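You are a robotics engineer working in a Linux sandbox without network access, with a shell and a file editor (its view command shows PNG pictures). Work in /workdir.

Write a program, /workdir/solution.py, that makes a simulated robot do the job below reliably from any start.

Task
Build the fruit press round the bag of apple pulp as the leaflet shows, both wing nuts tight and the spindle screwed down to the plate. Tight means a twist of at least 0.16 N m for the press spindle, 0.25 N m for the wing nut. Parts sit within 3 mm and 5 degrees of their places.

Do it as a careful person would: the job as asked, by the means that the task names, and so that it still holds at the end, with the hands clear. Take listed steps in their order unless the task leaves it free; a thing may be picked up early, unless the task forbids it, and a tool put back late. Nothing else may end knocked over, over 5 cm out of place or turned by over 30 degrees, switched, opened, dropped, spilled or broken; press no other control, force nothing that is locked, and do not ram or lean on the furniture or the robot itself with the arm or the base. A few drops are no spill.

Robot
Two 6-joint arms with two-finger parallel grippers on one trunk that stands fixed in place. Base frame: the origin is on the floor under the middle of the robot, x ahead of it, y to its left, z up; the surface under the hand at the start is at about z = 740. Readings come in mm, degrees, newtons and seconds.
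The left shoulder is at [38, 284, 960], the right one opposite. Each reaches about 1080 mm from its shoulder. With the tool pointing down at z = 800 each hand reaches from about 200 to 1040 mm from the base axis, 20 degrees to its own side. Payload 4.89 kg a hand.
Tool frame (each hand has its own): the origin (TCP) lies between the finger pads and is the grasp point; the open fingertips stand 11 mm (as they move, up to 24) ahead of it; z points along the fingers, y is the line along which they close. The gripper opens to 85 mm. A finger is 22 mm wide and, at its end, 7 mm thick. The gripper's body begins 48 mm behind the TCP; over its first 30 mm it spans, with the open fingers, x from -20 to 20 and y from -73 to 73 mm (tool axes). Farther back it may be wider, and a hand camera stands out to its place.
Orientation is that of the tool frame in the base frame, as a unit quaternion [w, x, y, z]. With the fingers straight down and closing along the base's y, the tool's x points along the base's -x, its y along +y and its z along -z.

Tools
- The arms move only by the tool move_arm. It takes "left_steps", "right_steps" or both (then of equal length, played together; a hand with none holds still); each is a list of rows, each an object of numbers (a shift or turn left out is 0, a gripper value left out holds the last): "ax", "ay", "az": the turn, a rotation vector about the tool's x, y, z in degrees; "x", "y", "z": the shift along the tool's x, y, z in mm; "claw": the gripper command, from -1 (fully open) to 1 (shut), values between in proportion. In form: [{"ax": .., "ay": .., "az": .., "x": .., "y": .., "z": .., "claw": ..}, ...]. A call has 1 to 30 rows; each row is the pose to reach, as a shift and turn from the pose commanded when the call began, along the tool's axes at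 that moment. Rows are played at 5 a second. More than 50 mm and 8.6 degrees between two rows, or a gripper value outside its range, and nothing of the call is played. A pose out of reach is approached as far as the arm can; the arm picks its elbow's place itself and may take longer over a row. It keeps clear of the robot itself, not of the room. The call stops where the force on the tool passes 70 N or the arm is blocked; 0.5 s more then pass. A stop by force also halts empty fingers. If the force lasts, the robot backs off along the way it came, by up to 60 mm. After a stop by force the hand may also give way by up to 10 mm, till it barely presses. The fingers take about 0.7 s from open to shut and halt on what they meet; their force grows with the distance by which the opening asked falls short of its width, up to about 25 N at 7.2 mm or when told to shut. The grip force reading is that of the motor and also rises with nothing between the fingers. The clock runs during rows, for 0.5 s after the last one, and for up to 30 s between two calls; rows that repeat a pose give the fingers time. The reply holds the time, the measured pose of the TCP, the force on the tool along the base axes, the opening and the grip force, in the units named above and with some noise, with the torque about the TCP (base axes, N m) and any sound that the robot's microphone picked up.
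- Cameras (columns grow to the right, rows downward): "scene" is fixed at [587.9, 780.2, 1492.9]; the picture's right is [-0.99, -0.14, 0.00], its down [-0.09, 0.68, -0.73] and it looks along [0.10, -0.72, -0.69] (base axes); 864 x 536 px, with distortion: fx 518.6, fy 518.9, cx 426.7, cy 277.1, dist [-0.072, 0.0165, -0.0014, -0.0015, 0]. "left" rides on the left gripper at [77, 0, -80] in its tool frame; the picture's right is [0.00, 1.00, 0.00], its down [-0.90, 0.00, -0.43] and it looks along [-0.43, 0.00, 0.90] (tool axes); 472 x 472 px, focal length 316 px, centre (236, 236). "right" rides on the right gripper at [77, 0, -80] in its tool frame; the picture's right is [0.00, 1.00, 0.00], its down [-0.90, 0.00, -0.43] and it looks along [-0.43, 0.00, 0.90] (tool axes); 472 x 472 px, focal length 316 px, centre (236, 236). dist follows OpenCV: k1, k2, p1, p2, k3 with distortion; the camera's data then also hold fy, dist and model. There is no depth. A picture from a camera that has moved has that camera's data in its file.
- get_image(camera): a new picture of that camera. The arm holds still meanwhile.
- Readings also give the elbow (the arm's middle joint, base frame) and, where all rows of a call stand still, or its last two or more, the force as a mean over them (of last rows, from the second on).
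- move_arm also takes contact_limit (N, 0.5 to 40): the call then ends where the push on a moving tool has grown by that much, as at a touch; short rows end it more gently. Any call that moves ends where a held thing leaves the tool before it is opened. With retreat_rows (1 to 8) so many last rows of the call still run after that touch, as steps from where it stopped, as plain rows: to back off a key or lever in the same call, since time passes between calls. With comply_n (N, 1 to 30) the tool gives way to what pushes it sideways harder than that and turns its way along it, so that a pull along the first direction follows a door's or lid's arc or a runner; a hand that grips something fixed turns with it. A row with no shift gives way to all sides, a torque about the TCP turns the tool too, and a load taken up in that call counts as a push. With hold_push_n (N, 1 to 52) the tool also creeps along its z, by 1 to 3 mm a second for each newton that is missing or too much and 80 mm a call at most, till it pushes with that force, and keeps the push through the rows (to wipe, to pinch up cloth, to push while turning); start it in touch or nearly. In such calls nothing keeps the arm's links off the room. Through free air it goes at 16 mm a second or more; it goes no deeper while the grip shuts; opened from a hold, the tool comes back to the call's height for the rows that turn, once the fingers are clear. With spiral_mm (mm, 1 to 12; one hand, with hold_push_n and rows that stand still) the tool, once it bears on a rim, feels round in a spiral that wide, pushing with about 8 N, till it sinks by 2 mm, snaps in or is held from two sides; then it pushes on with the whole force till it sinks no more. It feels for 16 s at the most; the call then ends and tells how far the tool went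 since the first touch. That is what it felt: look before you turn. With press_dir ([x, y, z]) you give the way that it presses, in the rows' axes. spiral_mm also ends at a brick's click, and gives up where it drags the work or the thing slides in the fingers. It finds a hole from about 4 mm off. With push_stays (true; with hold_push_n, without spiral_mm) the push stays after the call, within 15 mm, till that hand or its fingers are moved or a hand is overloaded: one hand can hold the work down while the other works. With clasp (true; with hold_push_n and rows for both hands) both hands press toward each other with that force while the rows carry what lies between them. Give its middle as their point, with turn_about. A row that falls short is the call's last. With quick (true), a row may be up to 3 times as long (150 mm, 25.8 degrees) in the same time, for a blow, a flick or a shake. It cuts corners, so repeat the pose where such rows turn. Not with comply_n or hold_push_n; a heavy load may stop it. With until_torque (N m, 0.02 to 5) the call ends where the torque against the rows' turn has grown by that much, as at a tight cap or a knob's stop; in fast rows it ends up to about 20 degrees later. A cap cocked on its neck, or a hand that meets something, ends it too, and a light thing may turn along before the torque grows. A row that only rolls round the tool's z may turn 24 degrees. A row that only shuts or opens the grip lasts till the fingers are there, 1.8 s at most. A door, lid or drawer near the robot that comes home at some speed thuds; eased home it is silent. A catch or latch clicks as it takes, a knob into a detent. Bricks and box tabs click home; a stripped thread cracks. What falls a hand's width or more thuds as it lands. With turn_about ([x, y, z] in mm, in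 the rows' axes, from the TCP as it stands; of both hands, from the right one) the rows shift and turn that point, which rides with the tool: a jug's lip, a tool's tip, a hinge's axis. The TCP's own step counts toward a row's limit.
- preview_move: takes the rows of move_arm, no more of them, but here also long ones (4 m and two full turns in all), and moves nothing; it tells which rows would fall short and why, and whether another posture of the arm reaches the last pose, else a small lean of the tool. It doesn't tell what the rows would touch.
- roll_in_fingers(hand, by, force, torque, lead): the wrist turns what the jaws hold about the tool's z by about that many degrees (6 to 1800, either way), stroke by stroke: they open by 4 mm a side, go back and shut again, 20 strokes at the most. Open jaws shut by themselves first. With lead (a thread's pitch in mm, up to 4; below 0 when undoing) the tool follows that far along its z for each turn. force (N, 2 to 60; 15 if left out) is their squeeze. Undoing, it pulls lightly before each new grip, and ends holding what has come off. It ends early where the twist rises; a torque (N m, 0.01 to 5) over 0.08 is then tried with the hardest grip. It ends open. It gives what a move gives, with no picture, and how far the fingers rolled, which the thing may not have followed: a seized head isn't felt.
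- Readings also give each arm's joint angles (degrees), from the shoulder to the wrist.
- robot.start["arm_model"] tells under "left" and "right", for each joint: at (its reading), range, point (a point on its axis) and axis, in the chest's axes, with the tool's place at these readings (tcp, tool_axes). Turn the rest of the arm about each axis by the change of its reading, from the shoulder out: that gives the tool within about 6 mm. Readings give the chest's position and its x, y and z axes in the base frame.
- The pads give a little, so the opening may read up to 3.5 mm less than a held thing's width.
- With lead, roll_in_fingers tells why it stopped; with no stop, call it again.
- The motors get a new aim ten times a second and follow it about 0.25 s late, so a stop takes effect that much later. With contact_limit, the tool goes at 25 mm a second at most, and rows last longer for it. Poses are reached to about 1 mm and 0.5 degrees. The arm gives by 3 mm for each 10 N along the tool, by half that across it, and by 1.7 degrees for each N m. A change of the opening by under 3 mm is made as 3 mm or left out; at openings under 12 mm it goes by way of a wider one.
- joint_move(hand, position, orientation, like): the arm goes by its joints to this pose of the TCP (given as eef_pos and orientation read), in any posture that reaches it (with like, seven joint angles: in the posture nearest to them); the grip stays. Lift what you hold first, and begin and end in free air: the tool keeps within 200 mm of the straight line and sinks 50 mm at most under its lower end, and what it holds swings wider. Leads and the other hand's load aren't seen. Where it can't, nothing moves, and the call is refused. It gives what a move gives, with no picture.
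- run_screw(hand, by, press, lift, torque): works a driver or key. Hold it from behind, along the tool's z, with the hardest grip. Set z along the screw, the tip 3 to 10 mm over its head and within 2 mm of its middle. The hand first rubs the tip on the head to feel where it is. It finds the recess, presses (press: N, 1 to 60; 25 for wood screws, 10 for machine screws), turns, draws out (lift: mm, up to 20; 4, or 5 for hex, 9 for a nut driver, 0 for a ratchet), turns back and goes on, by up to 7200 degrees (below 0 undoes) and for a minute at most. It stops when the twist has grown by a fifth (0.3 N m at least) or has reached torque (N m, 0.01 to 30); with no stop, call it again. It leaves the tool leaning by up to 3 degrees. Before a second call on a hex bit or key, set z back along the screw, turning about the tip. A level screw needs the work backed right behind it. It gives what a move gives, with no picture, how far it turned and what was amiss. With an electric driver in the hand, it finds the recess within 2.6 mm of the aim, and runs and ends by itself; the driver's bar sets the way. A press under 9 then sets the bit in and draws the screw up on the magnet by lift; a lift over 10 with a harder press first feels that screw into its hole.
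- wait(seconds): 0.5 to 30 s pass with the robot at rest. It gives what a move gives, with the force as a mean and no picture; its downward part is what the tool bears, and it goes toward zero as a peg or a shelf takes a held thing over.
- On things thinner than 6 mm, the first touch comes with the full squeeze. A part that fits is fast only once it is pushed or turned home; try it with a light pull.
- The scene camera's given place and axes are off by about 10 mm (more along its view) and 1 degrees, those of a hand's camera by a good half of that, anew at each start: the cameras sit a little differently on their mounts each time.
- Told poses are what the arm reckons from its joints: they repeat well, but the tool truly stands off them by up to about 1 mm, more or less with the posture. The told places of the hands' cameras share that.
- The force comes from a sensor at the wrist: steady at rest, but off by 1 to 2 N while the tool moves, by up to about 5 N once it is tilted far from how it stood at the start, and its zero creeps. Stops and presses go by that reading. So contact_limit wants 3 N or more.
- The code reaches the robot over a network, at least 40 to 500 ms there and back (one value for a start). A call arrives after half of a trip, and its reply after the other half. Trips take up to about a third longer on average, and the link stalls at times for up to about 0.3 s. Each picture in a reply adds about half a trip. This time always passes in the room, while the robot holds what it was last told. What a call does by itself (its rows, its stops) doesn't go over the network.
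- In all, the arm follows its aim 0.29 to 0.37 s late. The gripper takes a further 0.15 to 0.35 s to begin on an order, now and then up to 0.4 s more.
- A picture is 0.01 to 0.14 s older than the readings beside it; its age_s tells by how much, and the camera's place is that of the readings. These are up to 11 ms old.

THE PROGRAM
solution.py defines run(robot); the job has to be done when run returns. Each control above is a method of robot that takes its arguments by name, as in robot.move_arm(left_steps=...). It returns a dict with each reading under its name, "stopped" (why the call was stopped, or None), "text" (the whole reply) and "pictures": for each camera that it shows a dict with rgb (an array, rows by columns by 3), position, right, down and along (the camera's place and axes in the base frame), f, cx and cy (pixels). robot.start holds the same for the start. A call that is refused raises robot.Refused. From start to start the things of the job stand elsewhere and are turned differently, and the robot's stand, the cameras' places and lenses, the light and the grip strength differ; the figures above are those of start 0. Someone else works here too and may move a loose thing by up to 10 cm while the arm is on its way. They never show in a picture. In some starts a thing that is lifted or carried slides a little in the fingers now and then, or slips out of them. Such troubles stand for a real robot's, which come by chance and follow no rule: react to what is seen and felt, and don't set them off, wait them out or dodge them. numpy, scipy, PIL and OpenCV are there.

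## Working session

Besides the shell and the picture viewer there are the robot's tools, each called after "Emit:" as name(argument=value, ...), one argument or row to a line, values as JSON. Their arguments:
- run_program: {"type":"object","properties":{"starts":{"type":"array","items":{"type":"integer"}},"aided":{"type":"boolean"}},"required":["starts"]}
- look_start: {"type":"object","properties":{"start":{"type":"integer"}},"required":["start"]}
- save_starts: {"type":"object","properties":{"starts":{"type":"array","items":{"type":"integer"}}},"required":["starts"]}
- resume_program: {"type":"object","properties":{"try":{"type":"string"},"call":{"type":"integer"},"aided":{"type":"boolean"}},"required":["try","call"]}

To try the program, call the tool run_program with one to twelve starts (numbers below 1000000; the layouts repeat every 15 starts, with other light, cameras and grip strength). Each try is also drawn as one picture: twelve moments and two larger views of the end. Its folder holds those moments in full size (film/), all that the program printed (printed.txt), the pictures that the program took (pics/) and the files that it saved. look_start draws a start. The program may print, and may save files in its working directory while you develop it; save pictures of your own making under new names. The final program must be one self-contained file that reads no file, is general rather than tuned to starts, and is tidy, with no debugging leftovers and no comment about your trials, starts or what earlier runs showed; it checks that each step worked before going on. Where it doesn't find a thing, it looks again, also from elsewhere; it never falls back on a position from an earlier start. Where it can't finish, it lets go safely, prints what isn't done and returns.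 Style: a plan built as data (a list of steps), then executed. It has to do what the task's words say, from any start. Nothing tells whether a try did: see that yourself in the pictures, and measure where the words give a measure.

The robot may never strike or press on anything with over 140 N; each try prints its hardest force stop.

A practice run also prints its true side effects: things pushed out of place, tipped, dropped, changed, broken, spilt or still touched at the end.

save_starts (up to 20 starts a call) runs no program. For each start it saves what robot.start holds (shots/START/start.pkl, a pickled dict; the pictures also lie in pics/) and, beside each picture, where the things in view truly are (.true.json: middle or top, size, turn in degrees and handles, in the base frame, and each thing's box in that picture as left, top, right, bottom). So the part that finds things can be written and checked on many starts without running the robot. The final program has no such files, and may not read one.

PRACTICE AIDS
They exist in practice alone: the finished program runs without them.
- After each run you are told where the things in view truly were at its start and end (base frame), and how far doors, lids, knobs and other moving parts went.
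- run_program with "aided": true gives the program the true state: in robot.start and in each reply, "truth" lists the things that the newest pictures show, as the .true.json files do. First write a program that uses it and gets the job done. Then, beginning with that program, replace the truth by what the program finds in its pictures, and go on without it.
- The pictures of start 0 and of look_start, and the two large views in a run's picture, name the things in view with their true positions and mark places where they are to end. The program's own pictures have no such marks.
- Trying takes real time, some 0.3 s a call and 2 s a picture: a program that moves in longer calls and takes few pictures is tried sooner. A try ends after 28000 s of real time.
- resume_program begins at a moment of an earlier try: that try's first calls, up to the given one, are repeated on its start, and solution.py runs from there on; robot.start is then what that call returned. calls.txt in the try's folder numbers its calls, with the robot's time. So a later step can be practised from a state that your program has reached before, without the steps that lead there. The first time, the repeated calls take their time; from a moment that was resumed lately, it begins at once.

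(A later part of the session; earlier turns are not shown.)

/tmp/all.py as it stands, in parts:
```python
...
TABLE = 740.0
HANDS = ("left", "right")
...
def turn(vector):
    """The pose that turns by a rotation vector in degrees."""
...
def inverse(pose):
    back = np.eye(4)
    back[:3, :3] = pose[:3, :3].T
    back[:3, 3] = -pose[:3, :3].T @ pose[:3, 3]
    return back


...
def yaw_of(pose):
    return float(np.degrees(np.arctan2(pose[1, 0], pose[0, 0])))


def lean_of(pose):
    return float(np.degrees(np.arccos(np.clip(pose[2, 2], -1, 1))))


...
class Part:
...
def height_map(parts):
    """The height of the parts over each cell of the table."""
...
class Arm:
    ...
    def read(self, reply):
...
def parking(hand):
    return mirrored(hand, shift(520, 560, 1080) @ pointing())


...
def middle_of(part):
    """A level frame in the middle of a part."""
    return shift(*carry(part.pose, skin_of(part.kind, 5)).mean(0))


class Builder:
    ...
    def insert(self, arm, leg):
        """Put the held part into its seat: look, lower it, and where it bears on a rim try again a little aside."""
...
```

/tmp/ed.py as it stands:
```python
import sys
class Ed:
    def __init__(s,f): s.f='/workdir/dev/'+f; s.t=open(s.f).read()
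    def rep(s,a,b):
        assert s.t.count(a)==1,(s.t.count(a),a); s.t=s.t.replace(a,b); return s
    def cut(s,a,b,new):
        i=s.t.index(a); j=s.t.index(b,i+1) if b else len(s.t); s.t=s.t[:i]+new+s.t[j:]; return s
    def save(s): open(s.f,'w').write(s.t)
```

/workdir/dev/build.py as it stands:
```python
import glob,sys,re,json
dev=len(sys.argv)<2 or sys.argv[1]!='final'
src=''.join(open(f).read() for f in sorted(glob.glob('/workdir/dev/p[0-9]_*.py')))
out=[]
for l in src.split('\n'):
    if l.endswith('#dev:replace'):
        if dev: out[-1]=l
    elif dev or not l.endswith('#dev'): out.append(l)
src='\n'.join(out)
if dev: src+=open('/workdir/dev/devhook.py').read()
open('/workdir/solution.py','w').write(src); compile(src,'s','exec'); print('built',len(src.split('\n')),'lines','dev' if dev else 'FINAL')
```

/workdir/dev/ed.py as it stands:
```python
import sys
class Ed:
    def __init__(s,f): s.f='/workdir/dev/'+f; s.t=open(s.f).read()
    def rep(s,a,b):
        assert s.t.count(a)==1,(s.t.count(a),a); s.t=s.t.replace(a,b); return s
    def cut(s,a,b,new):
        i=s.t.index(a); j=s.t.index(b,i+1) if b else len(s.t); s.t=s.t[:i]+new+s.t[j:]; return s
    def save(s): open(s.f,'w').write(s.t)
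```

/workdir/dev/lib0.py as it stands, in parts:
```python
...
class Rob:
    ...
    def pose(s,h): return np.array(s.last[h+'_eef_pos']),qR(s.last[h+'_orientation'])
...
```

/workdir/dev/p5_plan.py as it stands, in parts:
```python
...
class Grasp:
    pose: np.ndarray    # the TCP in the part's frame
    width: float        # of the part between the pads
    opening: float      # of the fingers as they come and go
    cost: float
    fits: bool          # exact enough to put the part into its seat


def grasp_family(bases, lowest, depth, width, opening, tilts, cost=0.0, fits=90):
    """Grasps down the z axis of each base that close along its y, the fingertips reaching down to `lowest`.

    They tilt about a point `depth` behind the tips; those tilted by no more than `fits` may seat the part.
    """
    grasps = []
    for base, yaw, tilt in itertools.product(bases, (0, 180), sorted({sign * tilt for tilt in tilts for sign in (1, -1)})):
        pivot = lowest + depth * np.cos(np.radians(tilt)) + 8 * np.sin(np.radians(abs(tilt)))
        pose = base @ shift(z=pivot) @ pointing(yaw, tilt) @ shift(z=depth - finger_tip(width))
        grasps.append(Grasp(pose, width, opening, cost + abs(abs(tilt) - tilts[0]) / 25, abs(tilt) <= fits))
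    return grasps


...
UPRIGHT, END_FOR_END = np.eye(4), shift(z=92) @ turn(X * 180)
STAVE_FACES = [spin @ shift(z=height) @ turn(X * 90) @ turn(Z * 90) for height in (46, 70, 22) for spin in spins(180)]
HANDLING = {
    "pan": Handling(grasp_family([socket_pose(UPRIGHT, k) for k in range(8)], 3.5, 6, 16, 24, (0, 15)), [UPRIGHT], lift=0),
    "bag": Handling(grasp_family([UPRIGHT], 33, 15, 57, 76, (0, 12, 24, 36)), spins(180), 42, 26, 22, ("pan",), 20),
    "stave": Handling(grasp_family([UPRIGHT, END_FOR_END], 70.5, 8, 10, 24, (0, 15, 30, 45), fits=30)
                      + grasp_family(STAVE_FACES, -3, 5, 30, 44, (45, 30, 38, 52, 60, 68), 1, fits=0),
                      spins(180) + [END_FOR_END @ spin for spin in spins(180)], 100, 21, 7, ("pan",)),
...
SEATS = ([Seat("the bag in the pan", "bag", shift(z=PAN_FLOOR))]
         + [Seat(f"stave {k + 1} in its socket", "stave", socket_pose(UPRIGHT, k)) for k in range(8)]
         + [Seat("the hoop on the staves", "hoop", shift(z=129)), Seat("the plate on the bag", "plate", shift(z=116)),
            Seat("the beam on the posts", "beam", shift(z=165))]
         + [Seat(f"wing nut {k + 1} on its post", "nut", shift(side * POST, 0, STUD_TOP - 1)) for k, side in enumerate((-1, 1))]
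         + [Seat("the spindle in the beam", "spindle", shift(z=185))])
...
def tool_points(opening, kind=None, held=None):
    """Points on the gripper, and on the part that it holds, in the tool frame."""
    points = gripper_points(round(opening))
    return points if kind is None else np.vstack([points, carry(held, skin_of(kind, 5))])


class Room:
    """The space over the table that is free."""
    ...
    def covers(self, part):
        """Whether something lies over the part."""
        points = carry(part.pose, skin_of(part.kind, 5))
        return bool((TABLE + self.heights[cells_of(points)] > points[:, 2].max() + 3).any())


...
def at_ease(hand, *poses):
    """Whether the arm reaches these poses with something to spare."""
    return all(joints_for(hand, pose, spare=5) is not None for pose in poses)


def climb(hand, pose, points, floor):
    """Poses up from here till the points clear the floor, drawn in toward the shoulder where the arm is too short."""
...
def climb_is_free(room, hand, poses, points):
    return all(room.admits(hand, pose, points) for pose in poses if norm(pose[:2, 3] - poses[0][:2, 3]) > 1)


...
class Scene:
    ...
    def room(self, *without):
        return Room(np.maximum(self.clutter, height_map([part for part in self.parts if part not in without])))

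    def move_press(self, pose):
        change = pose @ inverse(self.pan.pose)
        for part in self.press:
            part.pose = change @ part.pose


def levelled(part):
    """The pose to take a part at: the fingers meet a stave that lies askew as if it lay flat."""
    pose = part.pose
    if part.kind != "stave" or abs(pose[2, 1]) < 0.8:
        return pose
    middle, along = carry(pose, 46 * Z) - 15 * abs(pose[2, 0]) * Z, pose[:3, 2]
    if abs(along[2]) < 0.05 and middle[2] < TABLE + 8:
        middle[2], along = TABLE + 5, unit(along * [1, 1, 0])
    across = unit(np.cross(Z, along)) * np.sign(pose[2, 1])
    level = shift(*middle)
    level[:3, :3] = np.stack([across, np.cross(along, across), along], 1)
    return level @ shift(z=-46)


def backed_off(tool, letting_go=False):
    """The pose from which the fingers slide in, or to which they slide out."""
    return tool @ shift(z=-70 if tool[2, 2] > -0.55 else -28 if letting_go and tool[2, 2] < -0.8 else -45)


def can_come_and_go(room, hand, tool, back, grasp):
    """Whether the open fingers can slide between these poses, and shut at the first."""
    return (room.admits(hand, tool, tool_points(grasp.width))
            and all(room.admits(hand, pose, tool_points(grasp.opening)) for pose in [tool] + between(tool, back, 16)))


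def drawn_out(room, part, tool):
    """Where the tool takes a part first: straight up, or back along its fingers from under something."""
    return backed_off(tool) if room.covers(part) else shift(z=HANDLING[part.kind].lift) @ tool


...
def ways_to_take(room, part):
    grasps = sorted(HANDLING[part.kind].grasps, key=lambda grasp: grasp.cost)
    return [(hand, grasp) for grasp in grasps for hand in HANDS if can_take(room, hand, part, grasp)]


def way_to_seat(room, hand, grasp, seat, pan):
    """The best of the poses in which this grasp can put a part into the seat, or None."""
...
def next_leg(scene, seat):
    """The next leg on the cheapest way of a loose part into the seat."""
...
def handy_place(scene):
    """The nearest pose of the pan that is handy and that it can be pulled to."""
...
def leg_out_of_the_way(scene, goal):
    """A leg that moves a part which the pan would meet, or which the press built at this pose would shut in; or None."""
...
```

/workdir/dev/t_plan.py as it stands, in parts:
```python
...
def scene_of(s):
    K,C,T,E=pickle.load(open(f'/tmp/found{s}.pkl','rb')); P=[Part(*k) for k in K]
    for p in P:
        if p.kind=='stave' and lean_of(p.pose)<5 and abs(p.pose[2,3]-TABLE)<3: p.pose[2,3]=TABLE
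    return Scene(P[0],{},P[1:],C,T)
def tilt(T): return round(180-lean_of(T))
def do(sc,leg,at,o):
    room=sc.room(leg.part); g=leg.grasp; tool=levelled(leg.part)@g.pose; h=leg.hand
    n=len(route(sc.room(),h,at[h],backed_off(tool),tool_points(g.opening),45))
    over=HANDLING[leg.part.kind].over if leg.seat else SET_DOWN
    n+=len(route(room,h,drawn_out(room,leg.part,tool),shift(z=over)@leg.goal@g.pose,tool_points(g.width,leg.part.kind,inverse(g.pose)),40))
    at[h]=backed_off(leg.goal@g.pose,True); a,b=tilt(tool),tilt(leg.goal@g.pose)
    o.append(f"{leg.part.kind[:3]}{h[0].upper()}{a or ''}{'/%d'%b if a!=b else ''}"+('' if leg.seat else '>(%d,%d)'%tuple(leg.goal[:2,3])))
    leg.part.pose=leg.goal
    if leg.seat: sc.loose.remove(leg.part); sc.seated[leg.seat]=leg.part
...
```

```bash
cd /workdir; cat > /tmp/t7.py <<'E'
import sys; sys.path.insert(0,'/workdir/dev')
from t_plan import *
sc=scene_of(13); o=[]; at={h:parking(h) for h in HANDS}
goal=handy_place(sc)
while True:
    leg=leg_out_of_the_way(sc,goal)
    if not leg: break
    do(sc,leg,at,o)
sc.move_press(goal); print(goal[:3,3],yaw_of(goal))
for seat in SEATS[:8]:
    while seat not in sc.seated: do(sc,next_leg(sc,seat),at,o)
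for p in sc.loose: print(p.kind,middle_of(p)[:3,3].round(),round(yaw_of(p.pose)),round(lean_of(p.pose)))
p=[p for p in sc.loose if p.kind=='stave'][0]; room=sc.room(p); T=ways_to_take(room,p); print([(h,tilt(p.pose@g.pose),g.width) for h,g in T][:10])
seat=SEATS[8]; print((goal@seat.pose)[:3,3])
print([(h,round(g.cost,1)) for g in HANDLING['stave'].grasps for h in HANDS if g.fits and way_to_seat(room,h,g,seat,goal) is not None])
cv2.imwrite('/tmp/a.png',cv2.resize(np.uint8(np.clip(sc.room().heights*2,0,255))[::-1,::-1][60:,250:850],None,fx=1.2,fy=1.2))
E
OMP_NUM_THREADS=1 python /tmp/t7.py
```

```text
[765.92  46.92 740.  ] -88.57084393244891
hoop [884. 280. 747.] 0 0
plate [ 919. -262.  752.] 0 0
beam [ 666. -379.  748.] 89 0
spindle [ 892. -386.  813.] 99 0
stave [919. 126. 787.] 77 0
nut [ 759. -435.  749.] 161 0
nut [ 800. -363.  749.] 148 0
[]
[746.87  -2.53 790.  ]
[('right', 1.2), ('right', 0.6), ('left', 0.0), ('right', 0.0), ('left', 0.6), ('right', 0.6), ('left', 1.2), ('right', 1.2), ('right', 1.2), ('right', 0.6), ('left', 0.0), ('right', 0.0), ('left', 0.6), ('right', 0.6), ('left', 1.2), ('right', 1.2), ('right', 1.2), ('right', 0.6), ('left', 0.0), ('right', 0.0), ('left', 0.6), ('right', 0.6), ('left', 1.2), ('right', 1.2), ('right', 1.2), ('right', 0.6), ('left', 0.0), ('right', 0.0), ('left', 0.6), ('right', 0.6), ('left', 1.2), ('right', 1.2)]
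```

```bash
cd /workdir; cat >> /tmp/t7.py <<'E'
from collections import Counter
def why(room,hand,part,grasp):
    tool = levelled(part) @ grasp.pose
    if tool[2, 2] > -0.35: return 'flat'
    if not at_ease(hand, tool, backed_off(tool)): return 'reach'
    if not can_come_and_go(room, hand, tool, backed_off(tool), grasp): return 'room'
    free, points = drawn_out(room, part, tool), tool_points(grasp.width, part.kind, inverse(grasp.pose))
    if not at_ease(hand, free): return 'free'
    return 'ok' if climb_is_free(room, hand, climb(hand, free, points, TABLE + 120), points) else 'climb'
press = np.maximum(sc.clutter, height_map([Part("pan", goal)] + [Part(seat.kind, goal @ seat.pose) for seat in SEATS[:8]]))
for g in HANDLING['stave'].grasps:
    for h in HANDS:
        a,b=why(room,h,p,g),why(Room(press),h,p,g)
        if a not in('flat','reach'): print(h,g.width,tilt(p.pose@g.pose),a,b,end='; ')
print(room.covers(p))
E
OMP_NUM_THREADS=1 python /tmp/t7.py | tail -1
```

```text
right 10 45 room room; right 10 45 room room; left 30 22 room room; left 30 30 room room; left 30 38 room room; left 30 45 room room; right 30 45 room room; left 30 52 room room; right 30 52 room room; left 30 60 room room; right 30 52 room room; right 30 45 room room; left 30 22 room room; left 30 30 room room; left 30 38 room room; left 30 45 room room; right 30 45 room room; left 30 52 room room; right 30 52 room room; left 30 60 room room; right 30 60 room room; right 30 60 room room; right 30 52 room room; right 30 45 room room; left 30 22 room room; left 30 30 room room; left 30 38 room room; left 30 45 room room; left 30 52 room room; right 30 52 room room; left 30 60 room room; right 30 52 room room; False
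```

View /tmp/a.png

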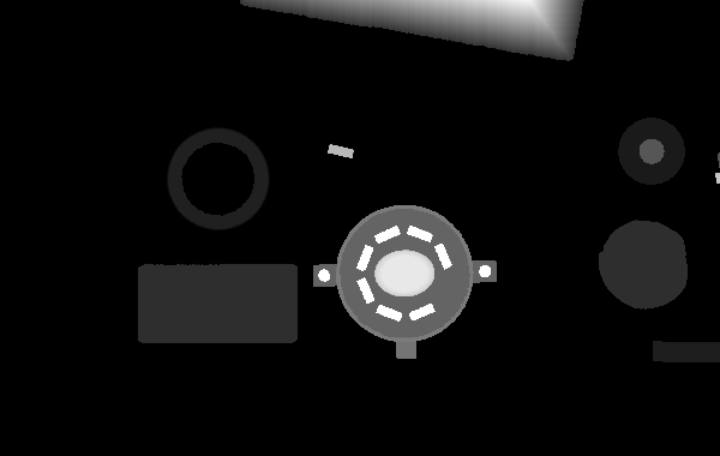

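```bash
cd /workdir/dev; python - <<'E'
from ed import Ed
e=Ed('p5_plan.py')
e.rep("""    fits: bool          # exact enough to put the part into its seat
""","""    fits: bool          # exact enough to put the part into its seat
    spin: float = 0     # by which the closing fingers turn the standing part
""")
e.rep("def grasp_family(bases, lowest, depth, width, opening, tilts, cost=0.0, fits=90):","def grasp_family(bases, lowest, depth, width, opening, tilts, cost=0.0, fits=90, spins=(0,)):")
e.rep("for base, yaw, tilt in itertools.product(bases, (0, 180), sorted({sign * tilt for tilt in tilts for sign in (1, -1)})):","for base, yaw, tilt, spin in itertools.product(bases, (0, 180), sorted({sign * tilt for tilt in tilts for sign in (1, -1)}), spins):")
e.rep("/ 25, abs(tilt) <= fits))","/ 25, abs(tilt) <= fits, spin))")
e.rep("""                      + grasp_family(STAVE_FACES""","""                      + grasp_family([UPRIGHT, END_FOR_END], 70.5, 8, 10, 38, (15, 30), 1.3, 30, (-25, 25))
                      + grasp_family(STAVE_FACES""")
e.rep('''def levelled(part):
    """The pose to take a part at: the fingers meet a stave that lies askew as if it lay flat."""
    pose = part.pose
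    if part.kind != "stave" or abs(pose[2, 1]) < 0.8:
        return pose
''','''def taken_at(part, grasp):
    """The pose that a part takes as the fingers close: they turn a standing stave their way, and lay flat one that lies askew."""
    pose = part.pose
    if part.kind != "stave" or abs(pose[2, 1]) < 0.8:
        return pose @ turn(Z * grasp.spin * (abs(pose[2, 2]) > 0.98))
''')
e.rep("tool = levelled(part) @ grasp.pose","tool = taken_at(part, grasp) @ grasp.pose")
e.save()
s=open('p7_job.py').read().replace('levelled(part)','taken_at(part, grasp)'); open('p7_job.py','w').write(s)
s=open('t_plan.py').read().replace('levelled(leg.part)','taken_at(leg.part,g)'); open('t_plan.py','w').write(s)
E
cd /workdir; python dev/build.py; OMP_NUM_THREADS=1 python dev/t_plan.py 13 3 6 | cut -c1-250
```

```text
built 1853 lines dev
13 30s staL>(690,-140) staR>(900,-155) PULLl0 [-60.  70.] 0 [20s] bagR12 s s s s staR s staL15 staL15 hooL plaR beaR nutR>(690,-125) nutL nutR spiR12 V0 V10
3 11s PULLl0 [-20.   0.] 0 [3s] bagL12 s s s s s s s staL15 hooL plaR24 beaR12 nutL nutR spiR60 V0 V10
6 11s [2s] bagR12 s s s s s s staR15 staL45>(855,70) s hooL plaL24 beaR nutR nutR24>(840,-140) nutR spiR V0 V0
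```

Emit:
run_program(
  starts=[16,17,18,19,20,21,22,23,24,25,26,27],
  aided=true,
)

```text
start 16: the program ran to its end; ended at 912 s after 434 calls; force stops 0; side effects: none; picture: runs/023_start16/film.png
truly, at the start (base frame, mm): press pan middle [849.0, 59.0, 834.0], turned -60.0 degrees; stave middle [820.0, 321.0, 786.0], turned -35.0 degrees; stave middle [831.0, 251.0, 745.0], turned -100.0 degrees; stave middle [640.0, 340.0, 786.0], turned 24.0 degrees; stave middle [776.0, 466.0, 786.0], turned 17.0 degrees; stave middle [680.0, 181.0, 786.0], turned -115.0 degrees; stave middle [948.0, 280.0, 786.0], turned 140.0 degrees; stave middle [714.0, 495.0, 786.0], turned -151.0 degrees; stave middle [833.0, 370.0, 786.0], turned 35.0 degrees; muslin pulp bag middle [781.0, -185.0, 778.0], turned -9.0 degrees; steel hoop middle [977.0, 418.0, 748.0], turned -39.0 degrees; pressing plate middle [958.0, -160.0, 762.0], turned -80.0 degrees; cross beam middle [648.0, -142.0, 751.0], turned 77.0 degrees; wing nut middle [732.0, -391.0, 750.0], turned 5.0 degrees; wing nut middle [914.0, -293.0, 750.0], turned 81.0 degrees; press spindle middle [985.0, -351.0, 794.0], turned -79.0 degrees
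truly, at the end (base frame, mm): press pan middle [763.0, 51.0, 834.0], turned -60.0 degrees; stave middle [815.0, 25.0, 836.0], turned -127.0 degrees; stave middle [848.0, 206.0, 786.0], turned -1.0 degrees; stave middle [825.0, 64.0, 836.0], turned -82.0 degrees; stave middle [765.0, 109.0, 836.0], turned 8.0 degrees; stave middle [740.0, 14.0, 836.0], turned -37.0 degrees; stave middle [720.0, 49.0, 836.0], turned -81.0 degrees; stave middle [729.0, 88.0, 836.0], turned -127.0 degrees; stave middle [804.0, 99.0, 836.0], turned -36.0 degrees; muslin pulp bag middle [773.0, 56.0, 823.0], turned 121.0 degrees; steel hoop middle [977.0, 418.0, 748.0], turned -39.0 degrees; pressing plate middle [958.0, -160.0, 762.0], turned -80.0 degrees; cross beam middle [648.0, -142.0, 751.0], turned 77.0 degrees; wing nut middle [732.0, -391.0, 750.0], turned 5.0 degrees; wing nut middle [914.0, -293.0, 750.0], turned 81.0 degrees; press spindle middle [985.0, -351.0, 794.0], turned -79.0 degrees
Trouble at 'put stave 8 in its socket': the left arm did not get where it was sent
Trouble at 'put stave 8 in its socket': the left arm did not get where it was sent
Trouble at 'put stave 8 in its socket': the left arm did not get where it was sent
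Trouble at 'put stave 8 in its socket': the left arm did not get where it was sent
Not done: put stave 8 in its socket; put the hoop on the staves; put the plate on the bag; put the beam on the posts; put wing nut 1 on its post; tighten wing nut 1 on its post; put wing nut 2 on its post; tighten wing nut 2 on its post; put the spindle in the beam; tighten the spindle in the beam; check the finished press

start 17: the program ran to its end; ended at 1472 s after 740 calls; force stops 0; side effects: none; picture: runs/023_start17/film.png
truly, at the start (base frame, mm): press pan middle [866.0, 133.0, 834.0], turned -27.0 degrees; stave middle [810.0, 460.0, 750.0], turned -114.0 degrees; stave middle [636.0, 37.0, 786.0], turned -46.0 degrees; stave middle [903.0, 309.0, 786.0], turned -101.0 degrees; stave middle [970.0, 307.0, 786.0], turned 146.0 degrees; stave middle [883.0, 457.0, 745.0], turned -116.0 degrees; stave middle [793.0, 355.0, 786.0], turned 49.0 degrees; stave middle [851.0, 392.0, 786.0], turned -138.0 degrees; stave middle [667.0, 125.0, 786.0], turned 165.0 degrees; muslin pulp bag middle [815.0, -96.0, 778.0], turned -2.0 degrees; steel hoop middle [993.0, 510.0, 748.0], turned 171.0 degrees; pressing plate middle [944.0, -83.0, 762.0], turned -89.0 degrees; cross beam middle [763.0, -336.0, 751.0], turned -145.0 degrees; wing nut middle [648.0, -143.0, 750.0], turned -123.0 degrees; wing nut middle [681.0, -65.0, 750.0], turned 28.0 degrees; press spindle middle [1048.0, -154.0, 794.0], turned -91.0 degrees
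truly, at the end (base frame, mm): press pan middle [775.0, 160.0, 834.0], turned -16.0 degrees; stave middle [795.0, 325.0, 755.0], turned 0.0 degrees; stave middle [745.0, 129.0, 836.0], turned -39.0 degrees; stave middle [1019.0, 307.0, 745.0], turned 118.0 degrees; stave middle [811.0, 211.0, 836.0], turned -38.0 degrees; stave middle [831.0, 176.0, 836.0], turned 96.0 degrees; muslin pulp bag middle [778.0, 170.0, 823.0], turned 165.0 degrees; steel hoop middle [993.0, 510.0, 748.0], turned 171.0 degrees; pressing plate middle [944.0, -83.0, 762.0], turned -89.0 degrees; cross beam middle [763.0, -336.0, 751.0], turned -145.0 degrees; wing nut middle [648.0, -143.0, 750.0], turned -123.0 degrees; wing nut middle [681.0, -65.0, 750.0], turned 28.0 degrees; press spindle middle [1048.0, -154.0, 794.0], turned -91.0 degrees; stave rack middle [708.0, 432.0, 751.0], turned -87.0 degrees
Trouble at 'bring the pan within reach': the press is not where it was
Trouble at 'put stave 7 in its socket': the stave has left the fingers
Trouble at 'put stave 7 in its socket': the stave has left the fingers
Trouble at 'put stave 7 in its socket': no stave is to be had
Trouble at 'put stave 7 in its socket': the left arm did not get where it was sent
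Not done: put stave 7 in its socket; put stave 8 in its socket; put the hoop on the staves; put the plate on the bag; put the beam on the posts; put wing nut 1 on its post; tighten wing nut 1 on its post; put wing nut 2 on its post; tighten wing nut 2 on its post; put the spindle in the beam; tighten the spindle in the beam; check the finished press

start 18: the program ran to its end; ended at 678 s after 307 calls; force stops 0; side effects: fp hoop is still touched; picture: runs/023_start18/film.png
truly, at the start (base frame, mm): press pan middle [776.0, 102.0, 834.0], turned -64.0 degrees; stave middle [811.0, 328.0, 786.0], turned -58.0 degrees; stave middle [639.0, 372.0, 786.0], turned -24.0 degrees; stave middle [828.0, 516.0, 786.0], turned 4.0 degrees; stave middle [819.0, 390.0, 786.0], turned 118.0 degrees; stave middle [891.0, 298.0, 786.0], turned -19.0 degrees; stave middle [643.0, 449.0, 786.0], turned -170.0 degrees; stave middle [667.0, 532.0, 786.0], turned -79.0 degrees; stave middle [951.0, 121.0, 786.0], turned 90.0 degrees; muslin pulp bag middle [808.0, -137.0, 778.0], turned -12.0 degrees; steel hoop middle [944.0, 454.0, 748.0], turned -16.0 degrees; pressing plate middle [1018.0, -172.0, 762.0], turned 10.0 degrees; cross beam middle [819.0, -382.0, 751.0], turned -96.0 degrees; wing nut middle [752.0, -296.0, 750.0], turned -96.0 degrees; wing nut middle [645.0, -253.0, 750.0], turned 112.0 degrees; press spindle middle [1009.0, -288.0, 794.0], turned -105.0 degrees
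truly, at the end (base frame, mm): press pan middle [769.0, 110.0, 834.0], turned -64.0 degrees; stave middle [830.0, 116.0, 836.0], turned 94.0 degrees; stave middle [775.0, 167.0, 836.0], turned -176.0 degrees; stave middle [726.0, 111.0, 836.0], turned -87.0 degrees; stave middle [814.0, 154.0, 836.0], turned -42.0 degrees; stave middle [818.0, 79.0, 836.0], turned -131.0 degrees; stave middle [738.0, 150.0, 836.0], turned -131.0 degrees; stave middle [744.0, 77.0, 837.0], turned 139.0 degrees; stave middle [758.0, 57.0, 837.0], turned -178.0 degrees; muslin pulp bag middle [779.0, 114.0, 823.0], turned 116.0 degrees; steel hoop middle [790.0, 175.0, 910.0], turned -8.0 degrees; pressing plate middle [1018.0, -172.0, 762.0], turned 10.0 degrees; cross beam middle [819.0, -382.0, 751.0], turned -96.0 degrees; wing nut middle [645.0, -253.0, 750.0], turned 112.0 degrees; press spindle middle [1009.0, -288.0, 794.0], turned -105.0 degrees; stave rack middle [730.0, 380.0, 751.0], turned -90.0 degrees
Trouble at 'put the hoop on the staves': the press is not where it was
Trouble at 'put the hoop on the staves': the press is not where it was
Trouble at 'put the hoop on the staves': row 3 steps farther than a row can; nothing moved
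Trouble at 'put the hoop on the staves': row 3 steps farther than a row can; nothing moved
The hands could not be parked: row 3 steps farther than a row can; nothing moved
Not done: put the hoop on the staves; put the plate on the bag; put the beam on the posts; put wing nut 1 on its post; tighten wing nut 1 on its post; put wing nut 2 on its post; tighten wing nut 2 on its post; put the spindle in the beam; tighten the spindle in the beam; check the finished press

start 19: the program ran to its end; ended at 858 s after 418 calls; force stops 0; side effects: none; picture: runs/023_start19/film.png
truly, at the start (base frame, mm): press pan middle [901.0, 65.0, 834.0], turned 92.0 degrees; stave middle [783.0, 533.0, 786.0], turned 151.0 degrees; stave middle [931.0, 249.0, 786.0], turned -97.0 degrees; stave middle [707.0, 449.0, 786.0], turned -141.0 degrees; stave middle [764.0, -49.0, 786.0], turned -2.0 degrees; stave middle [647.0, 451.0, 786.0], turned 70.0 degrees; stave middle [653.0, 244.0, 745.0], turned -59.0 degrees; stave middle [763.0, 322.0, 794.0], turned 89.0 degrees; stave middle [645.0, 148.0, 786.0], turned -127.0 degrees; muslin pulp bag middle [822.0, -162.0, 778.0], turned 9.0 degrees; steel hoop middle [936.0, 464.0, 748.0], turned 88.0 degrees; pressing plate middle [973.0, -224.0, 762.0], turned 25.0 degrees; cross beam middle [736.0, -400.0, 751.0], turned -73.0 degrees; wing nut middle [768.0, 83.0, 750.0], turned 76.0 degrees; wing nut middle [686.0, -14.0, 750.0], turned -107.0 degrees; press spindle middle [869.0, -374.0, 794.0], turned -80.0 degrees
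truly, at the end (base frame, mm): press pan middle [822.0, 118.0, 834.0], turned 94.0 degrees; stave middle [859.0, 140.0, 836.0], turned -64.0 degrees; stave middle [763.0, 94.0, 836.0], turned 115.0 degrees; stave middle [834.0, 70.0, 836.0], turned -153.0 degrees; stave middle [761.0, 134.0, 836.0], turned 71.0 degrees; stave middle [861.0, 100.0, 836.0], turned 71.0 degrees; stave middle [653.0, 244.0, 745.0], turned -59.0 degrees; stave middle [794.0, 67.0, 836.0], turned -19.0 degrees; stave middle [788.0, 165.0, 836.0], turned -154.0 degrees; muslin pulp bag middle [811.0, 117.0, 823.0], turned -87.0 degrees; steel hoop middle [936.0, 464.0, 748.0], turned 88.0 degrees; pressing plate middle [973.0, -224.0, 762.0], turned 25.0 degrees; cross beam middle [736.0, -400.0, 751.0], turned -73.0 degrees; wing nut middle [690.0, -125.0, 750.0], turned 0.0 degrees; wing nut middle [686.0, -14.0, 750.0], turned -107.0 degrees; press spindle middle [869.0, -374.0, 794.0], turned -80.0 degrees
Trouble at 'put stave 7 in its socket': the left arm did not get where it was sent
Trouble at 'put stave 7 in its socket': the left arm did not get where it was sent
Trouble at 'put stave 7 in its socket': the left arm did not get where it was sent
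Trouble at 'put stave 7 in its socket': the left arm did not get where it was sent
Not done: put stave 7 in its socket; put stave 8 in its socket; put the hoop on the staves; put the plate on the bag; put the beam on the posts; put wing nut 1 on its post; tighten wing nut 1 on its post; put wing nut 2 on its post; tighten wing nut 2 on its post; put the spindle in the beam; tighten the spindle in the beam; check the finished press

start 20: the program ran to its end; ended at 753 s after 380 calls; force stops 0; side effects: none; picture: runs/023_start20/film.png
truly, at the start (base frame, mm): press pan middle [815.0, 38.0, 834.0], turned -87.0 degrees; stave middle [647.0, 485.0, 786.0], turned 0.0 degrees; stave middle [906.0, 353.0, 786.0], turned 69.0 degrees; stave middle [843.0, 238.0, 786.0], turned -174.0 degrees; stave middle [800.0, 339.0, 786.0], turned 67.0 degrees; stave middle [861.0, 366.0, 786.0], turned -105.0 degrees; stave middle [849.0, 303.0, 786.0], turned -36.0 degrees; stave middle [992.0, 37.0, 786.0], turned 81.0 degrees; stave middle [647.0, 298.0, 786.0], turned -111.0 degrees; muslin pulp bag middle [819.0, -182.0, 778.0], turned 0.0 degrees; steel hoop middle [947.0, 253.0, 748.0], turned 92.0 degrees; pressing plate middle [961.0, -178.0, 762.0], turned 97.0 degrees; cross beam middle [678.0, -299.0, 751.0], turned -88.0 degrees; wing nut middle [808.0, -294.0, 750.0], turned -121.0 degrees; wing nut middle [667.0, 25.0, 750.0], turned 67.0 degrees; press spindle middle [992.0, -284.0, 794.0], turned -91.0 degrees
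truly, at the end (base frame, mm): press pan middle [774.0, 58.0, 834.0], turned -86.0 degrees; stave middle [874.0, 331.0, 745.0], turned -48.0 degrees; stave middle [738.0, 35.0, 836.0], turned -64.0 degrees; stave middle [835.0, 41.0, 836.0], turned -109.0 degrees; stave middle [761.0, 106.0, 836.0], turned 26.0 degrees; stave middle [734.0, 76.0, 836.0], turned -109.0 degrees; stave middle [832.0, 82.0, 836.0], turned 117.0 degrees; stave middle [808.0, 11.0, 836.0], turned 26.0 degrees; stave middle [802.0, 109.0, 836.0], turned 161.0 degrees; muslin pulp bag middle [785.0, 60.0, 823.0], turned -86.0 degrees; steel hoop middle [947.0, 253.0, 748.0], turned 92.0 degrees; pressing plate middle [961.0, -178.0, 762.0], turned 97.0 degrees; cross beam middle [678.0, -299.0, 751.0], turned -88.0 degrees; wing nut middle [808.0, -294.0, 750.0], turned -121.0 degrees; wing nut middle [667.0, 25.0, 750.0], turned 67.0 degrees; press spindle middle [992.0, -284.0, 794.0], turned -91.0 degrees
Trouble at 'put stave 3 in its socket': the stave has left the fingers
Trouble at 'put stave 8 in its socket': the left arm did not get where it was sent
Trouble at 'put stave 8 in its socket': the stave has left the fingers
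Trouble at 'put stave 8 in its socket': there is no free way for the arm
Trouble at 'put stave 8 in its socket': there is no free way for the arm
The hands could not be parked: there is no free way for the arm
Not done: put stave 8 in its socket; put the hoop on the staves; put the plate on the bag; put the beam on the posts; put wing nut 1 on its post; tighten wing nut 1 on its post; put wing nut 2 on its post; tighten wing nut 2 on its post; put the spindle in the beam; tighten the spindle in the beam; check the finished press

start 21: the program ran to its end; ended at 935 s after 447 calls; force stops 0; side effects: none; picture: runs/023_start21/film.png
truly, at the start (base frame, mm): press pan middle [700.0, -23.0, 834.0], turned -77.0 degrees; stave middle [657.0, 476.0, 786.0], turned 173.0 degrees; stave middle [632.0, 214.0, 786.0], turned -98.0 degrees; stave middle [867.0, 22.0, 786.0], turned -114.0 degrees; stave middle [831.0, 198.0, 786.0], turned 49.0 degrees; stave middle [647.0, 335.0, 786.0], turned -102.0 degrees; stave middle [849.0, 396.0, 786.0], turned -78.0 degrees; stave middle [1014.0, 196.0, 786.0], turned 100.0 degrees; stave middle [892.0, 132.0, 786.0], turned -164.0 degrees; muslin pulp bag middle [780.0, -265.0, 778.0], turned -1.0 degrees; steel hoop middle [1010.0, 314.0, 748.0], turned 116.0 degrees; pressing plate middle [976.0, 34.0, 762.0], turned 18.0 degrees; cross beam middle [657.0, -340.0, 751.0], turned -87.0 degrees; wing nut middle [1057.0, -370.0, 750.0], turned -6.0 degrees; wing nut middle [782.0, -376.0, 750.0], turned 10.0 degrees; press spindle middle [901.0, -304.0, 794.0], turned -94.0 degrees
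truly, at the end (base frame, mm): steel hoop middle [1010.0, 311.0, 748.0], turned 114.0 degrees; pressing plate middle [976.0, 34.0, 762.0], turned 18.0 degrees; cross beam middle [657.0, -340.0, 751.0], turned -87.0 degrees; wing nut middle [1057.0, -370.0, 750.0], turned -6.0 degrees; wing nut middle [782.0, -376.0, 750.0], turned 10.0 degrees; press spindle middle [901.0, -304.0, 794.0], turned -94.0 degrees
Trouble at 'put the hoop on the staves': the left arm did not get where it was sent
Trouble at 'put the hoop on the staves': the left arm did not get where it was sent
Trouble at 'put the hoop on the staves': the left arm did not get where it was sent
Trouble at 'put the hoop on the staves': the left arm did not get where it was sent
Not done: put the hoop on the staves; put the plate on the bag; put the beam on the posts; put wing nut 1 on its post; tighten wing nut 1 on its post; put wing nut 2 on its post; tighten wing nut 2 on its post; put the spindle in the beam; tighten the spindle in the beam; check the finished press

start 22: the program ran to its end; ended at 565 s after 284 calls; force stops 0; side effects: fp stave is still touched; picture: runs/023_start22/film.png
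truly, at the start (base frame, mm): press pan middle [910.0, 67.0, 834.0], turned 106.0 degrees; stave middle [646.0, 264.0, 786.0], turned -140.0 degrees; stave middle [689.0, 80.0, 786.0], turned -77.0 degrees; stave middle [817.0, 250.0, 786.0], turned -65.0 degrees; stave middle [738.0, 54.0, 786.0], turned -110.0 degrees; stave middle [640.0, 186.0, 786.0], turned 131.0 degrees; stave middle [845.0, 434.0, 786.0], turned -64.0 degrees; stave middle [728.0, 164.0, 786.0], turned -93.0 degrees; stave middle [801.0, 345.0, 786.0], turned 150.0 degrees; muslin pulp bag middle [827.0, -189.0, 778.0], turned 9.0 degrees; steel hoop middle [964.0, 319.0, 748.0], turned -2.0 degrees; pressing plate middle [1026.0, -265.0, 762.0], turned 150.0 degrees; cross beam middle [679.0, -328.0, 751.0], turned -94.0 degrees; wing nut middle [748.0, -67.0, 750.0], turned -115.0 degrees; wing nut middle [952.0, -145.0, 750.0], turned -46.0 degrees; press spindle middle [869.0, -341.0, 794.0], turned -74.0 degrees
truly, at the end (base frame, mm): press pan middle [821.0, 117.0, 834.0], turned 97.0 degrees; stave middle [796.0, 64.0, 836.0], turned 165.0 degrees; stave middle [784.0, 161.0, 836.0], turned -151.0 degrees; stave middle [856.0, 146.0, 857.0], turned 119.0 degrees; stave middle [759.0, 130.0, 836.0], turned -106.0 degrees; stave middle [764.0, 89.0, 836.0], turned -62.0 degrees; stave middle [861.0, 101.0, 836.0], turned -106.0 degrees; stave middle [810.0, -80.0, 786.0], turned -180.0 degrees; stave middle [836.0, 69.0, 836.0], turned 30.0 degrees; muslin pulp bag middle [811.0, 116.0, 823.0], turned -82.0 degrees; steel hoop middle [964.0, 319.0, 748.0], turned -2.0 degrees; pressing plate middle [1026.0, -265.0, 762.0], turned 150.0 degrees; cross beam middle [679.0,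 -328.0, 751.0], turned -94.0 degrees; wing nut middle [748.0, -67.0, 750.0], turned -115.0 degrees; wing nut middle [952.0, -145.0, 750.0], turned -46.0 degrees; press spindle middle [869.0, -341.0, 794.0], turned -74.0 degrees
Trouble at 'put stave 7 in its socket': the press is not where it was
Trouble at 'put stave 7 in its socket': row 6 steps farther than a row can; nothing moved
Trouble at 'put stave 7 in its socket': row 6 steps farther than a row can; nothing moved
Trouble at 'put stave 7 in its socket': row 6 steps farther than a row can; nothing moved
The hands could not be parked: row 6 steps farther than a row can; nothing moved
Not done: put stave 7 in its socket; put stave 8 in its socket; put the hoop on the staves; put the plate on the bag; put the beam on the posts; put wing nut 1 on its post; tighten wing nut 1 on its post; put wing nut 2 on its post; tighten wing nut 2 on its post; put the spindle in the beam; tighten the spindle in the beam; check the finished press

start 23: the program ran to its end; ended at 1877 s after 828 calls; force stops 0; side effects: none; picture: runs/023_start23/film.png
truly, at the start (base frame, mm): press pan middle [839.0, -27.0, 834.0], turned 91.0 degrees; stave middle [922.0, 190.0, 786.0], turned 108.0 degrees; stave middle [737.0, 431.0, 786.0], turned -173.0 degrees; stave middle [709.0, 93.0, 786.0], turned 92.0 degrees; stave middle [645.0, 197.0, 786.0], turned -107.0 degrees; stave middle [683.0, 11.0, 786.0], turned -68.0 degrees; stave middle [858.0, 156.0, 786.0], turned 129.0 degrees; stave middle [693.0, 405.0, 786.0], turned 93.0 degrees; stave middle [811.0, -223.0, 786.0], turned -55.0 degrees; muslin pulp bag middle [787.0, -318.0, 778.0], turned 3.0 degrees; steel hoop middle [942.0, 294.0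, 748.0], turned 83.0 degrees; pressing plate middle [942.0, -226.0, 762.0], turned -51.0 degrees; cross beam middle [660.0, -379.0, 751.0], turned -81.0 degrees; wing nut middle [770.0, -477.0, 750.0], turned -106.0 degrees; wing nut middle [1043.0, -425.0, 750.0], turned 171.0 degrees; press spindle middle [912.0, -427.0, 794.0], turned -104.0 degrees
truly, at the end (base frame, mm): press pan middle [753.0, -18.0, 834.0], turned 92.0 degrees; stave middle [764.0, -66.0, 836.0], turned 24.0 degrees; stave middle [791.0, 4.0, 836.0], turned 115.0 degrees; stave middle [761.0, 32.0, 836.0], turned -21.0 degrees; stave middle [792.0, -37.0, 836.0], turned -111.0 degrees; muslin pulp bag middle [742.0, -19.0, 823.0], turned 92.0 degrees; steel hoop middle [743.0, -18.0, 877.0], turned -37.0 degrees; pressing plate middle [942.0, -226.0, 762.0], turned -51.0 degrees; cross beam middle [660.0, -379.0, 751.0], turned -81.0 degrees; wing nut middle [770.0, -477.0, 750.0], turned -106.0 degrees; wing nut middle [1043.0, -425.0, 750.0], turned 171.0 degrees; press spindle middle [912.0, -427.0, 794.0], turned -104.0 degrees
Trouble at 'bring the pan within reach': the press is not where it was
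Trouble at 'put the hoop on the staves': the press is not where it was
Trouble at 'put the hoop on the staves': no hoop is to be had
Trouble at 'put the hoop on the staves': no hoop is to be had
solution.py:164: RuntimeWarning: overflow encountered in cast
  uv = np.clip(np.nan_to_num(np.asarray(uv, np.float32)), -50, 4000) - 0.5
solution.py:692: RuntimeWarning: invalid value encountered in cast
  index = np.round((points[..., :2] - CORNER) / CELL).astype(int)
Trouble at 'put the hoop on the staves': no hoop is to be had
Not done: put the hoop on the staves; put the plate on the bag; put the beam on the posts; put wing nut 1 on its post; tighten wing nut 1 on its post; put wing nut 2 on its post; tighten wing nut 2 on its post; put the spindle in the beam; tighten the spindle in the beam; check the finished press

start 24: the program ran to its end; ended at 1016 s after 512 calls; force stops 0; side effects: none; picture: runs/023_start24/film.png
truly, at the start (base frame, mm): press pan middle [877.0, 238.0, 834.0], turned -178.0 degrees; stave middle [874.0, 681.0, 786.0], turned -34.0 degrees; stave middle [818.0, 585.0, 786.0], turned -111.0 degrees; stave middle [764.0, 270.0, 745.0], turned -115.0 degrees; stave middle [826.0, 670.0, 786.0], turned -165.0 degrees; stave middle [752.0, 714.0, 786.0], turned 49.0 degrees; stave middle [671.0, 330.0, 745.0], turned -31.0 degrees; stave middle [654.0, 733.0, 786.0], turned 91.0 degrees; stave middle [691.0, 728.0, 786.0], turned -58.0 degrees; muslin pulp bag middle [768.0, 25.0, 778.0], turned 19.0 degrees; steel hoop middle [926.0, 439.0, 748.0], turned -172.0 degrees; pressing plate middle [916.0, 20.0, 762.0], turned -90.0 degrees; cross beam middle [751.0, -250.0, 751.0], turned -42.0 degrees; wing nut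 middle [644.0, -35.0, 750.0], turned 23.0 degrees; wing nut middle [881.0, -193.0, 750.0], turned -91.0 degrees; press spindle middle [951.0, -103.0, 794.0], turned -74.0 degrees
truly, at the end (base frame, mm): press pan middle [814.0, 272.0, 834.0], turned -168.0 degrees; stave middle [868.0, 252.0, 836.0], turned -100.0 degrees; stave middle [806.0, 209.0, 836.0], turned 170.0 degrees; stave middle [772.0, 231.0, 836.0], turned 125.0 degrees; stave middle [846.0, 218.0, 836.0], turned -145.0 degrees; stave middle [744.0, 633.0, 745.0], turned 106.0 degrees; stave middle [786.0, 305.0, 836.0], turned -145.0 degrees; stave middle [825.0, 313.0, 836.0], turned -10.0 degrees; stave middle [859.0, 291.0, 836.0], turned 125.0 degrees; muslin pulp bag middle [815.0, 262.0, 823.0], turned 13.0 degrees; steel hoop middle [926.0, 439.0, 748.0], turned -172.0 degrees; pressing plate middle [916.0, 20.0, 762.0], turned -90.0 degrees; cross beam middle [751.0, -250.0, 751.0], turned -42.0 degrees; wing nut middle [644.0, -35.0, 750.0], turned 23.0 degrees; wing nut middle [881.0, -193.0, 750.0], turned -91.0 degrees; press spindle middle [951.0, -103.0, 794.0], turned -74.0 degrees
Trouble at 'bring the pan within reach': the stave is not where it should be
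Trouble at 'put stave 5 in its socket': the stave has left the fingers
Trouble at 'put stave 7 in its socket': the left arm did not get where it was sent
Trouble at 'put stave 7 in its socket': the left arm did not get where it was sent
Trouble at 'put stave 7 in its socket': the left arm did not get where it was sent
Trouble at 'put stave 7 in its socket': the left arm did not get where it was sent
Not done: put stave 7 in its socket; put stave 8 in its socket; put the hoop on the staves; put the plate on the bag; put the beam on the posts; put wing nut 1 on its post; tighten wing nut 1 on its post; put wing nut 2 on its post; tighten wing nut 2 on its post; put the spindle in the beam; tighten the spindle in the beam; check the finished press

start 25: the program ran to its end; ended at 1042 s after 496 calls; force stops 0; side effects: none; picture: runs/023_start25/film.png
truly, at the start (base frame, mm): press pan middle [918.0, 164.0, 834.0], turned 109.0 degrees; stave middle [737.0, 277.0, 786.0], turned -11.0 degrees; stave middle [694.0, 470.0, 786.0], turned 166.0 degrees; stave middle [692.0, 334.0, 786.0], turned -16.0 degrees; stave middle [736.0, 214.0, 786.0], turned 119.0 degrees; stave middle [799.0, 591.0, 786.0], turned 149.0 degrees; stave middle [680.0, 395.0, 786.0], turned 80.0 degrees; stave middle [892.0, 445.0, 745.0], turned 99.0 degrees; stave middle [873.0, 336.0, 786.0], turned -135.0 degrees; muslin pulp bag middle [909.0, -72.0, 778.0], turned 10.0 degrees; steel hoop middle [940.0, 540.0, 748.0], turned 140.0 degrees; pressing plate middle [716.0, 62.0, 762.0], turned -83.0 degrees; cross beam middle [788.0, -172.0, 751.0], turned -90.0 degrees; wing nut middle [983.0, -197.0, 750.0], turned -114.0 degrees; wing nut middle [717.0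, -62.0, 750.0], turned 81.0 degrees; press spindle middle [871.0, -267.0, 794.0], turned -116.0 degrees
truly, at the end (base frame, mm): press pan middle [835.0, 197.0, 834.0], turned 110.0 degrees; stave middle [865.0, 229.0, 836.0], turned -48.0 degrees; stave middle [861.0, 155.0, 836.0], turned 42.0 degrees; stave middle [786.0, 158.0, 836.0], turned 132.0 degrees; stave middle [772.0, 196.0, 836.0], turned -93.0 degrees; stave middle [878.0, 192.0, 836.0], turned -93.0 degrees; stave middle [823.0, 141.0, 836.0], turned -2.0 degrees; stave middle [892.0, 445.0, 745.0], turned 99.0 degrees; stave middle [789.0, 233.0, 836.0], turned 42.0 degrees; muslin pulp bag middle [825.0, 195.0, 823.0], turned 110.0 degrees; steel hoop middle [940.0, 540.0, 748.0], turned 140.0 degrees; pressing plate middle [716.0, 62.0, 762.0], turned -83.0 degrees; cross beam middle [788.0, -172.0, 751.0], turned -90.0 degrees; wing nut middle [983.0, -197.0, 750.0], turned -114.0 degrees; wing nut middle [717.0, -62.0, 750.0], turned 81.0 degrees; press spindle middle [871.0, -267.0, 794.0], turned -116.0 degrees
Trouble at 'bring the pan within reach': the stave has left the fingers
Trouble at 'put stave 7 in its socket': the left arm did not get where it was sent
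Trouble at 'put stave 7 in its socket': the left arm did not get where it was sent
Trouble at 'put stave 7 in its socket': the left arm did not get where it was sent
Trouble at 'put stave 7 in its socket': the left arm did not get where it was sent
Not done: put stave 7 in its socket; put stave 8 in its socket; put the hoop on the staves; put the plate on the bag; put the beam on the posts; put wing nut 1 on its post; tighten wing nut 1 on its post; put wing nut 2 on its post; tighten wing nut 2 on its post; put the spindle in the beam; tighten the spindle in the beam; check the finished press

start 26: the program ran to its end; ended at 1747 s after 773 calls; force stops 1, the hardest at 70 N; side effects: fp stave on the floor; picture: runs/023_start26/film.png
truly, at the start (base frame, mm): press pan middle [799.0, 128.0, 834.0], turned 80.0 degrees; stave middle [872.0, 375.0, 786.0], turned -112.0 degrees; stave middle [644.0, 397.0, 786.0], turned -107.0 degrees; stave middle [778.0, 622.0, 786.0], turned 39.0 degrees; stave middle [836.0, 544.0, 786.0], turned 39.0 degrees; stave middle [914.0, 327.0, 786.0], turned -132.0 degrees; stave middle [670.0, 621.0, 786.0], turned -151.0 degrees; stave middle [859.0, 292.0, 786.0], turned -143.0 degrees; stave middle [648.0, 126.0, 786.0], turned 50.0 degrees; muslin pulp bag middle [796.0, -120.0, 778.0], turned 5.0 degrees; steel hoop middle [1066.0, 403.0, 748.0], turned 101.0 degrees; pressing plate middle [975.0, -91.0, 762.0], turned -114.0 degrees; cross beam middle [670.0, -200.0, 751.0], turned -77.0 degrees; wing nut middle [968.0, -348.0, 750.0], turned 94.0 degrees; wing nut middle [894.0, -302.0, 750.0], turned 150.0 degrees; press spindle middle [1030.0, -226.0, 794.0], turned -103.0 degrees
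truly, at the end (base frame, mm): press pan middle [799.0, 128.0, 834.0], turned 80.0 degrees; stave middle [760.0, 85.0, 836.0], turned 147.0 degrees; stave middle [833.0, 101.0, 836.0], turned 57.0 degrees; stave middle [800.0, 78.0, 836.0], turned 12.0 degrees; stave middle [737.0, 119.0, 836.0], turned 102.0 degrees; stave middle [841.0, 141.0, 836.0], turned 103.0 degrees; stave middle [745.0, 159.0, 836.0], turned 58.0 degrees; stave middle [778.0, 182.0, 836.0], turned 12.0 degrees; muslin pulp bag middle [789.0, 130.0, 823.0], turned -100.0 degrees; steel hoop middle [1066.0, 403.0, 748.0], turned 101.0 degrees; pressing plate middle [975.0, -91.0, 762.0], turned -114.0 degrees; cross beam middle [670.0, -200.0, 751.0], turned -77.0 degrees; wing nut middle [968.0, -348.0, 750.0], turned 94.0 degrees; wing nut middle [894.0, -302.0, 750.0], turned 150.0 degrees; press spindle middle [1030.0, -226.0, 794.0], turned -103.0 degrees; stave rack middle [730.0, 430.0, 751.0], turned -90.0 degrees
Trouble at 'put the bag in the pan': the bag has left the fingers
Trouble at 'put stave 5 in its socket': the stave has left the fingers
Trouble at 'put stave 8 in its socket': no stave is to be had
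Trouble at 'put stave 8 in its socket': no stave is to be had
Trouble at 'put stave 8 in its socket': the left arm did not get where it was sent
Trouble at 'put stave 8 in its socket': the left arm did not get where it was sent
Not done: put stave 8 in its socket; put the hoop on the staves; put the plate on the bag; put the beam on the posts; put wing nut 1 on its post; tighten wing nut 1 on its post; put wing nut 2 on its post; tighten wing nut 2 on its post; put the spindle in the beam; tighten the spindle in the beam; check the finished press

start 27: the program ran to its end; ended at 983 s after 444 calls; force stops 0; side effects: none; picture: runs/023_start27/film.png
truly, at the start (base frame, mm): press pan middle [907.0, 105.0, 834.0], turned -3.0 degrees; stave middle [660.0, 221.0, 786.0], turned 43.0 degrees; stave middle [724.0, 626.0, 786.0], turned 19.0 degrees; stave middle [671.0, 117.0, 786.0], turned -70.0 degrees; stave middle [926.0, 275.0, 786.0], turned 125.0 degrees; stave middle [637.0, 361.0, 786.0], turned 123.0 degrees; stave middle [800.0, 274.0, 786.0], turned -168.0 degrees; stave middle [750.0, 217.0, 786.0], turned 40.0 degrees; stave middle [682.0, 280.0, 786.0], turned -120.0 degrees; muslin pulp bag middle [840.0, -79.0, 778.0], turned 0.0 degrees; steel hoop middle [973.0, 533.0, 748.0], turned -22.0 degrees; pressing plate middle [764.0, -235.0, 762.0], turned 108.0 degrees; cross beam middle [645.0, -232.0, 751.0], turned 96.0 degrees; wing nut middle [1030.0, -166.0, 750.0], turned -153.0 degrees; wing nut middle [739.0, -91.0, 750.0], turned -107.0 degrees; press spindle middle [901.0, -211.0, 794.0], turned -64.0 degrees
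truly, at the end (base frame, mm): press pan middle [816.0, 112.0, 834.0], turned 39.0 degrees; stave middle [760.0, 106.0, 836.0], turned -73.0 degrees; stave middle [861.0, 136.0, 836.0], turned -74.0 degrees; stave middle [794.0, 173.0, 836.0], turned -164.0 degrees; stave middle [785.0, 76.0, 836.0], turned -29.0 degrees; stave middle [855.0, 95.0, 836.0], turned 61.0 degrees; stave middle [763.0, 146.0, 836.0], turned -119.0 degrees; stave middle [836.0, 169.0, 836.0], turned -29.0 degrees; stave middle [824.0, 71.0, 836.0], turned -164.0 degrees; muslin pulp bag middle [809.0, 120.0, 823.0], turned -140.0 degrees; steel hoop middle [810.0, 125.0, 877.0], turned -179.0 degrees; pressing plate middle [764.0, -235.0, 762.0], turned 108.0 degrees; cross beam middle [645.0, -232.0, 751.0], turned 96.0 degrees; wing nut middle [1030.0, -166.0, 750.0], turned -153.0 degrees; wing nut middle [739.0, -91.0, 750.0], turned -107.0 degrees; press spindle middle [901.0, -211.0, 794.0], turned -64.0 degrees
Trouble at 'put the hoop on the staves': row 6 steps farther than a row can; nothing moved
Trouble at 'put the hoop on the staves': the hoop is not where it should be
Trouble at 'put the hoop on the staves': no hoop is to be had
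Trouble at 'put the hoop on the staves': no hoop is to be had
Not done: put the hoop on the staves; put the plate on the bag; put the beam on the posts; put wing nut 1 on its post; tighten wing nut 1 on its post; put wing nut 2 on its post; tighten wing nut 2 on its post; put the spindle in the beam; tighten the spindle in the beam; check the finished press
```

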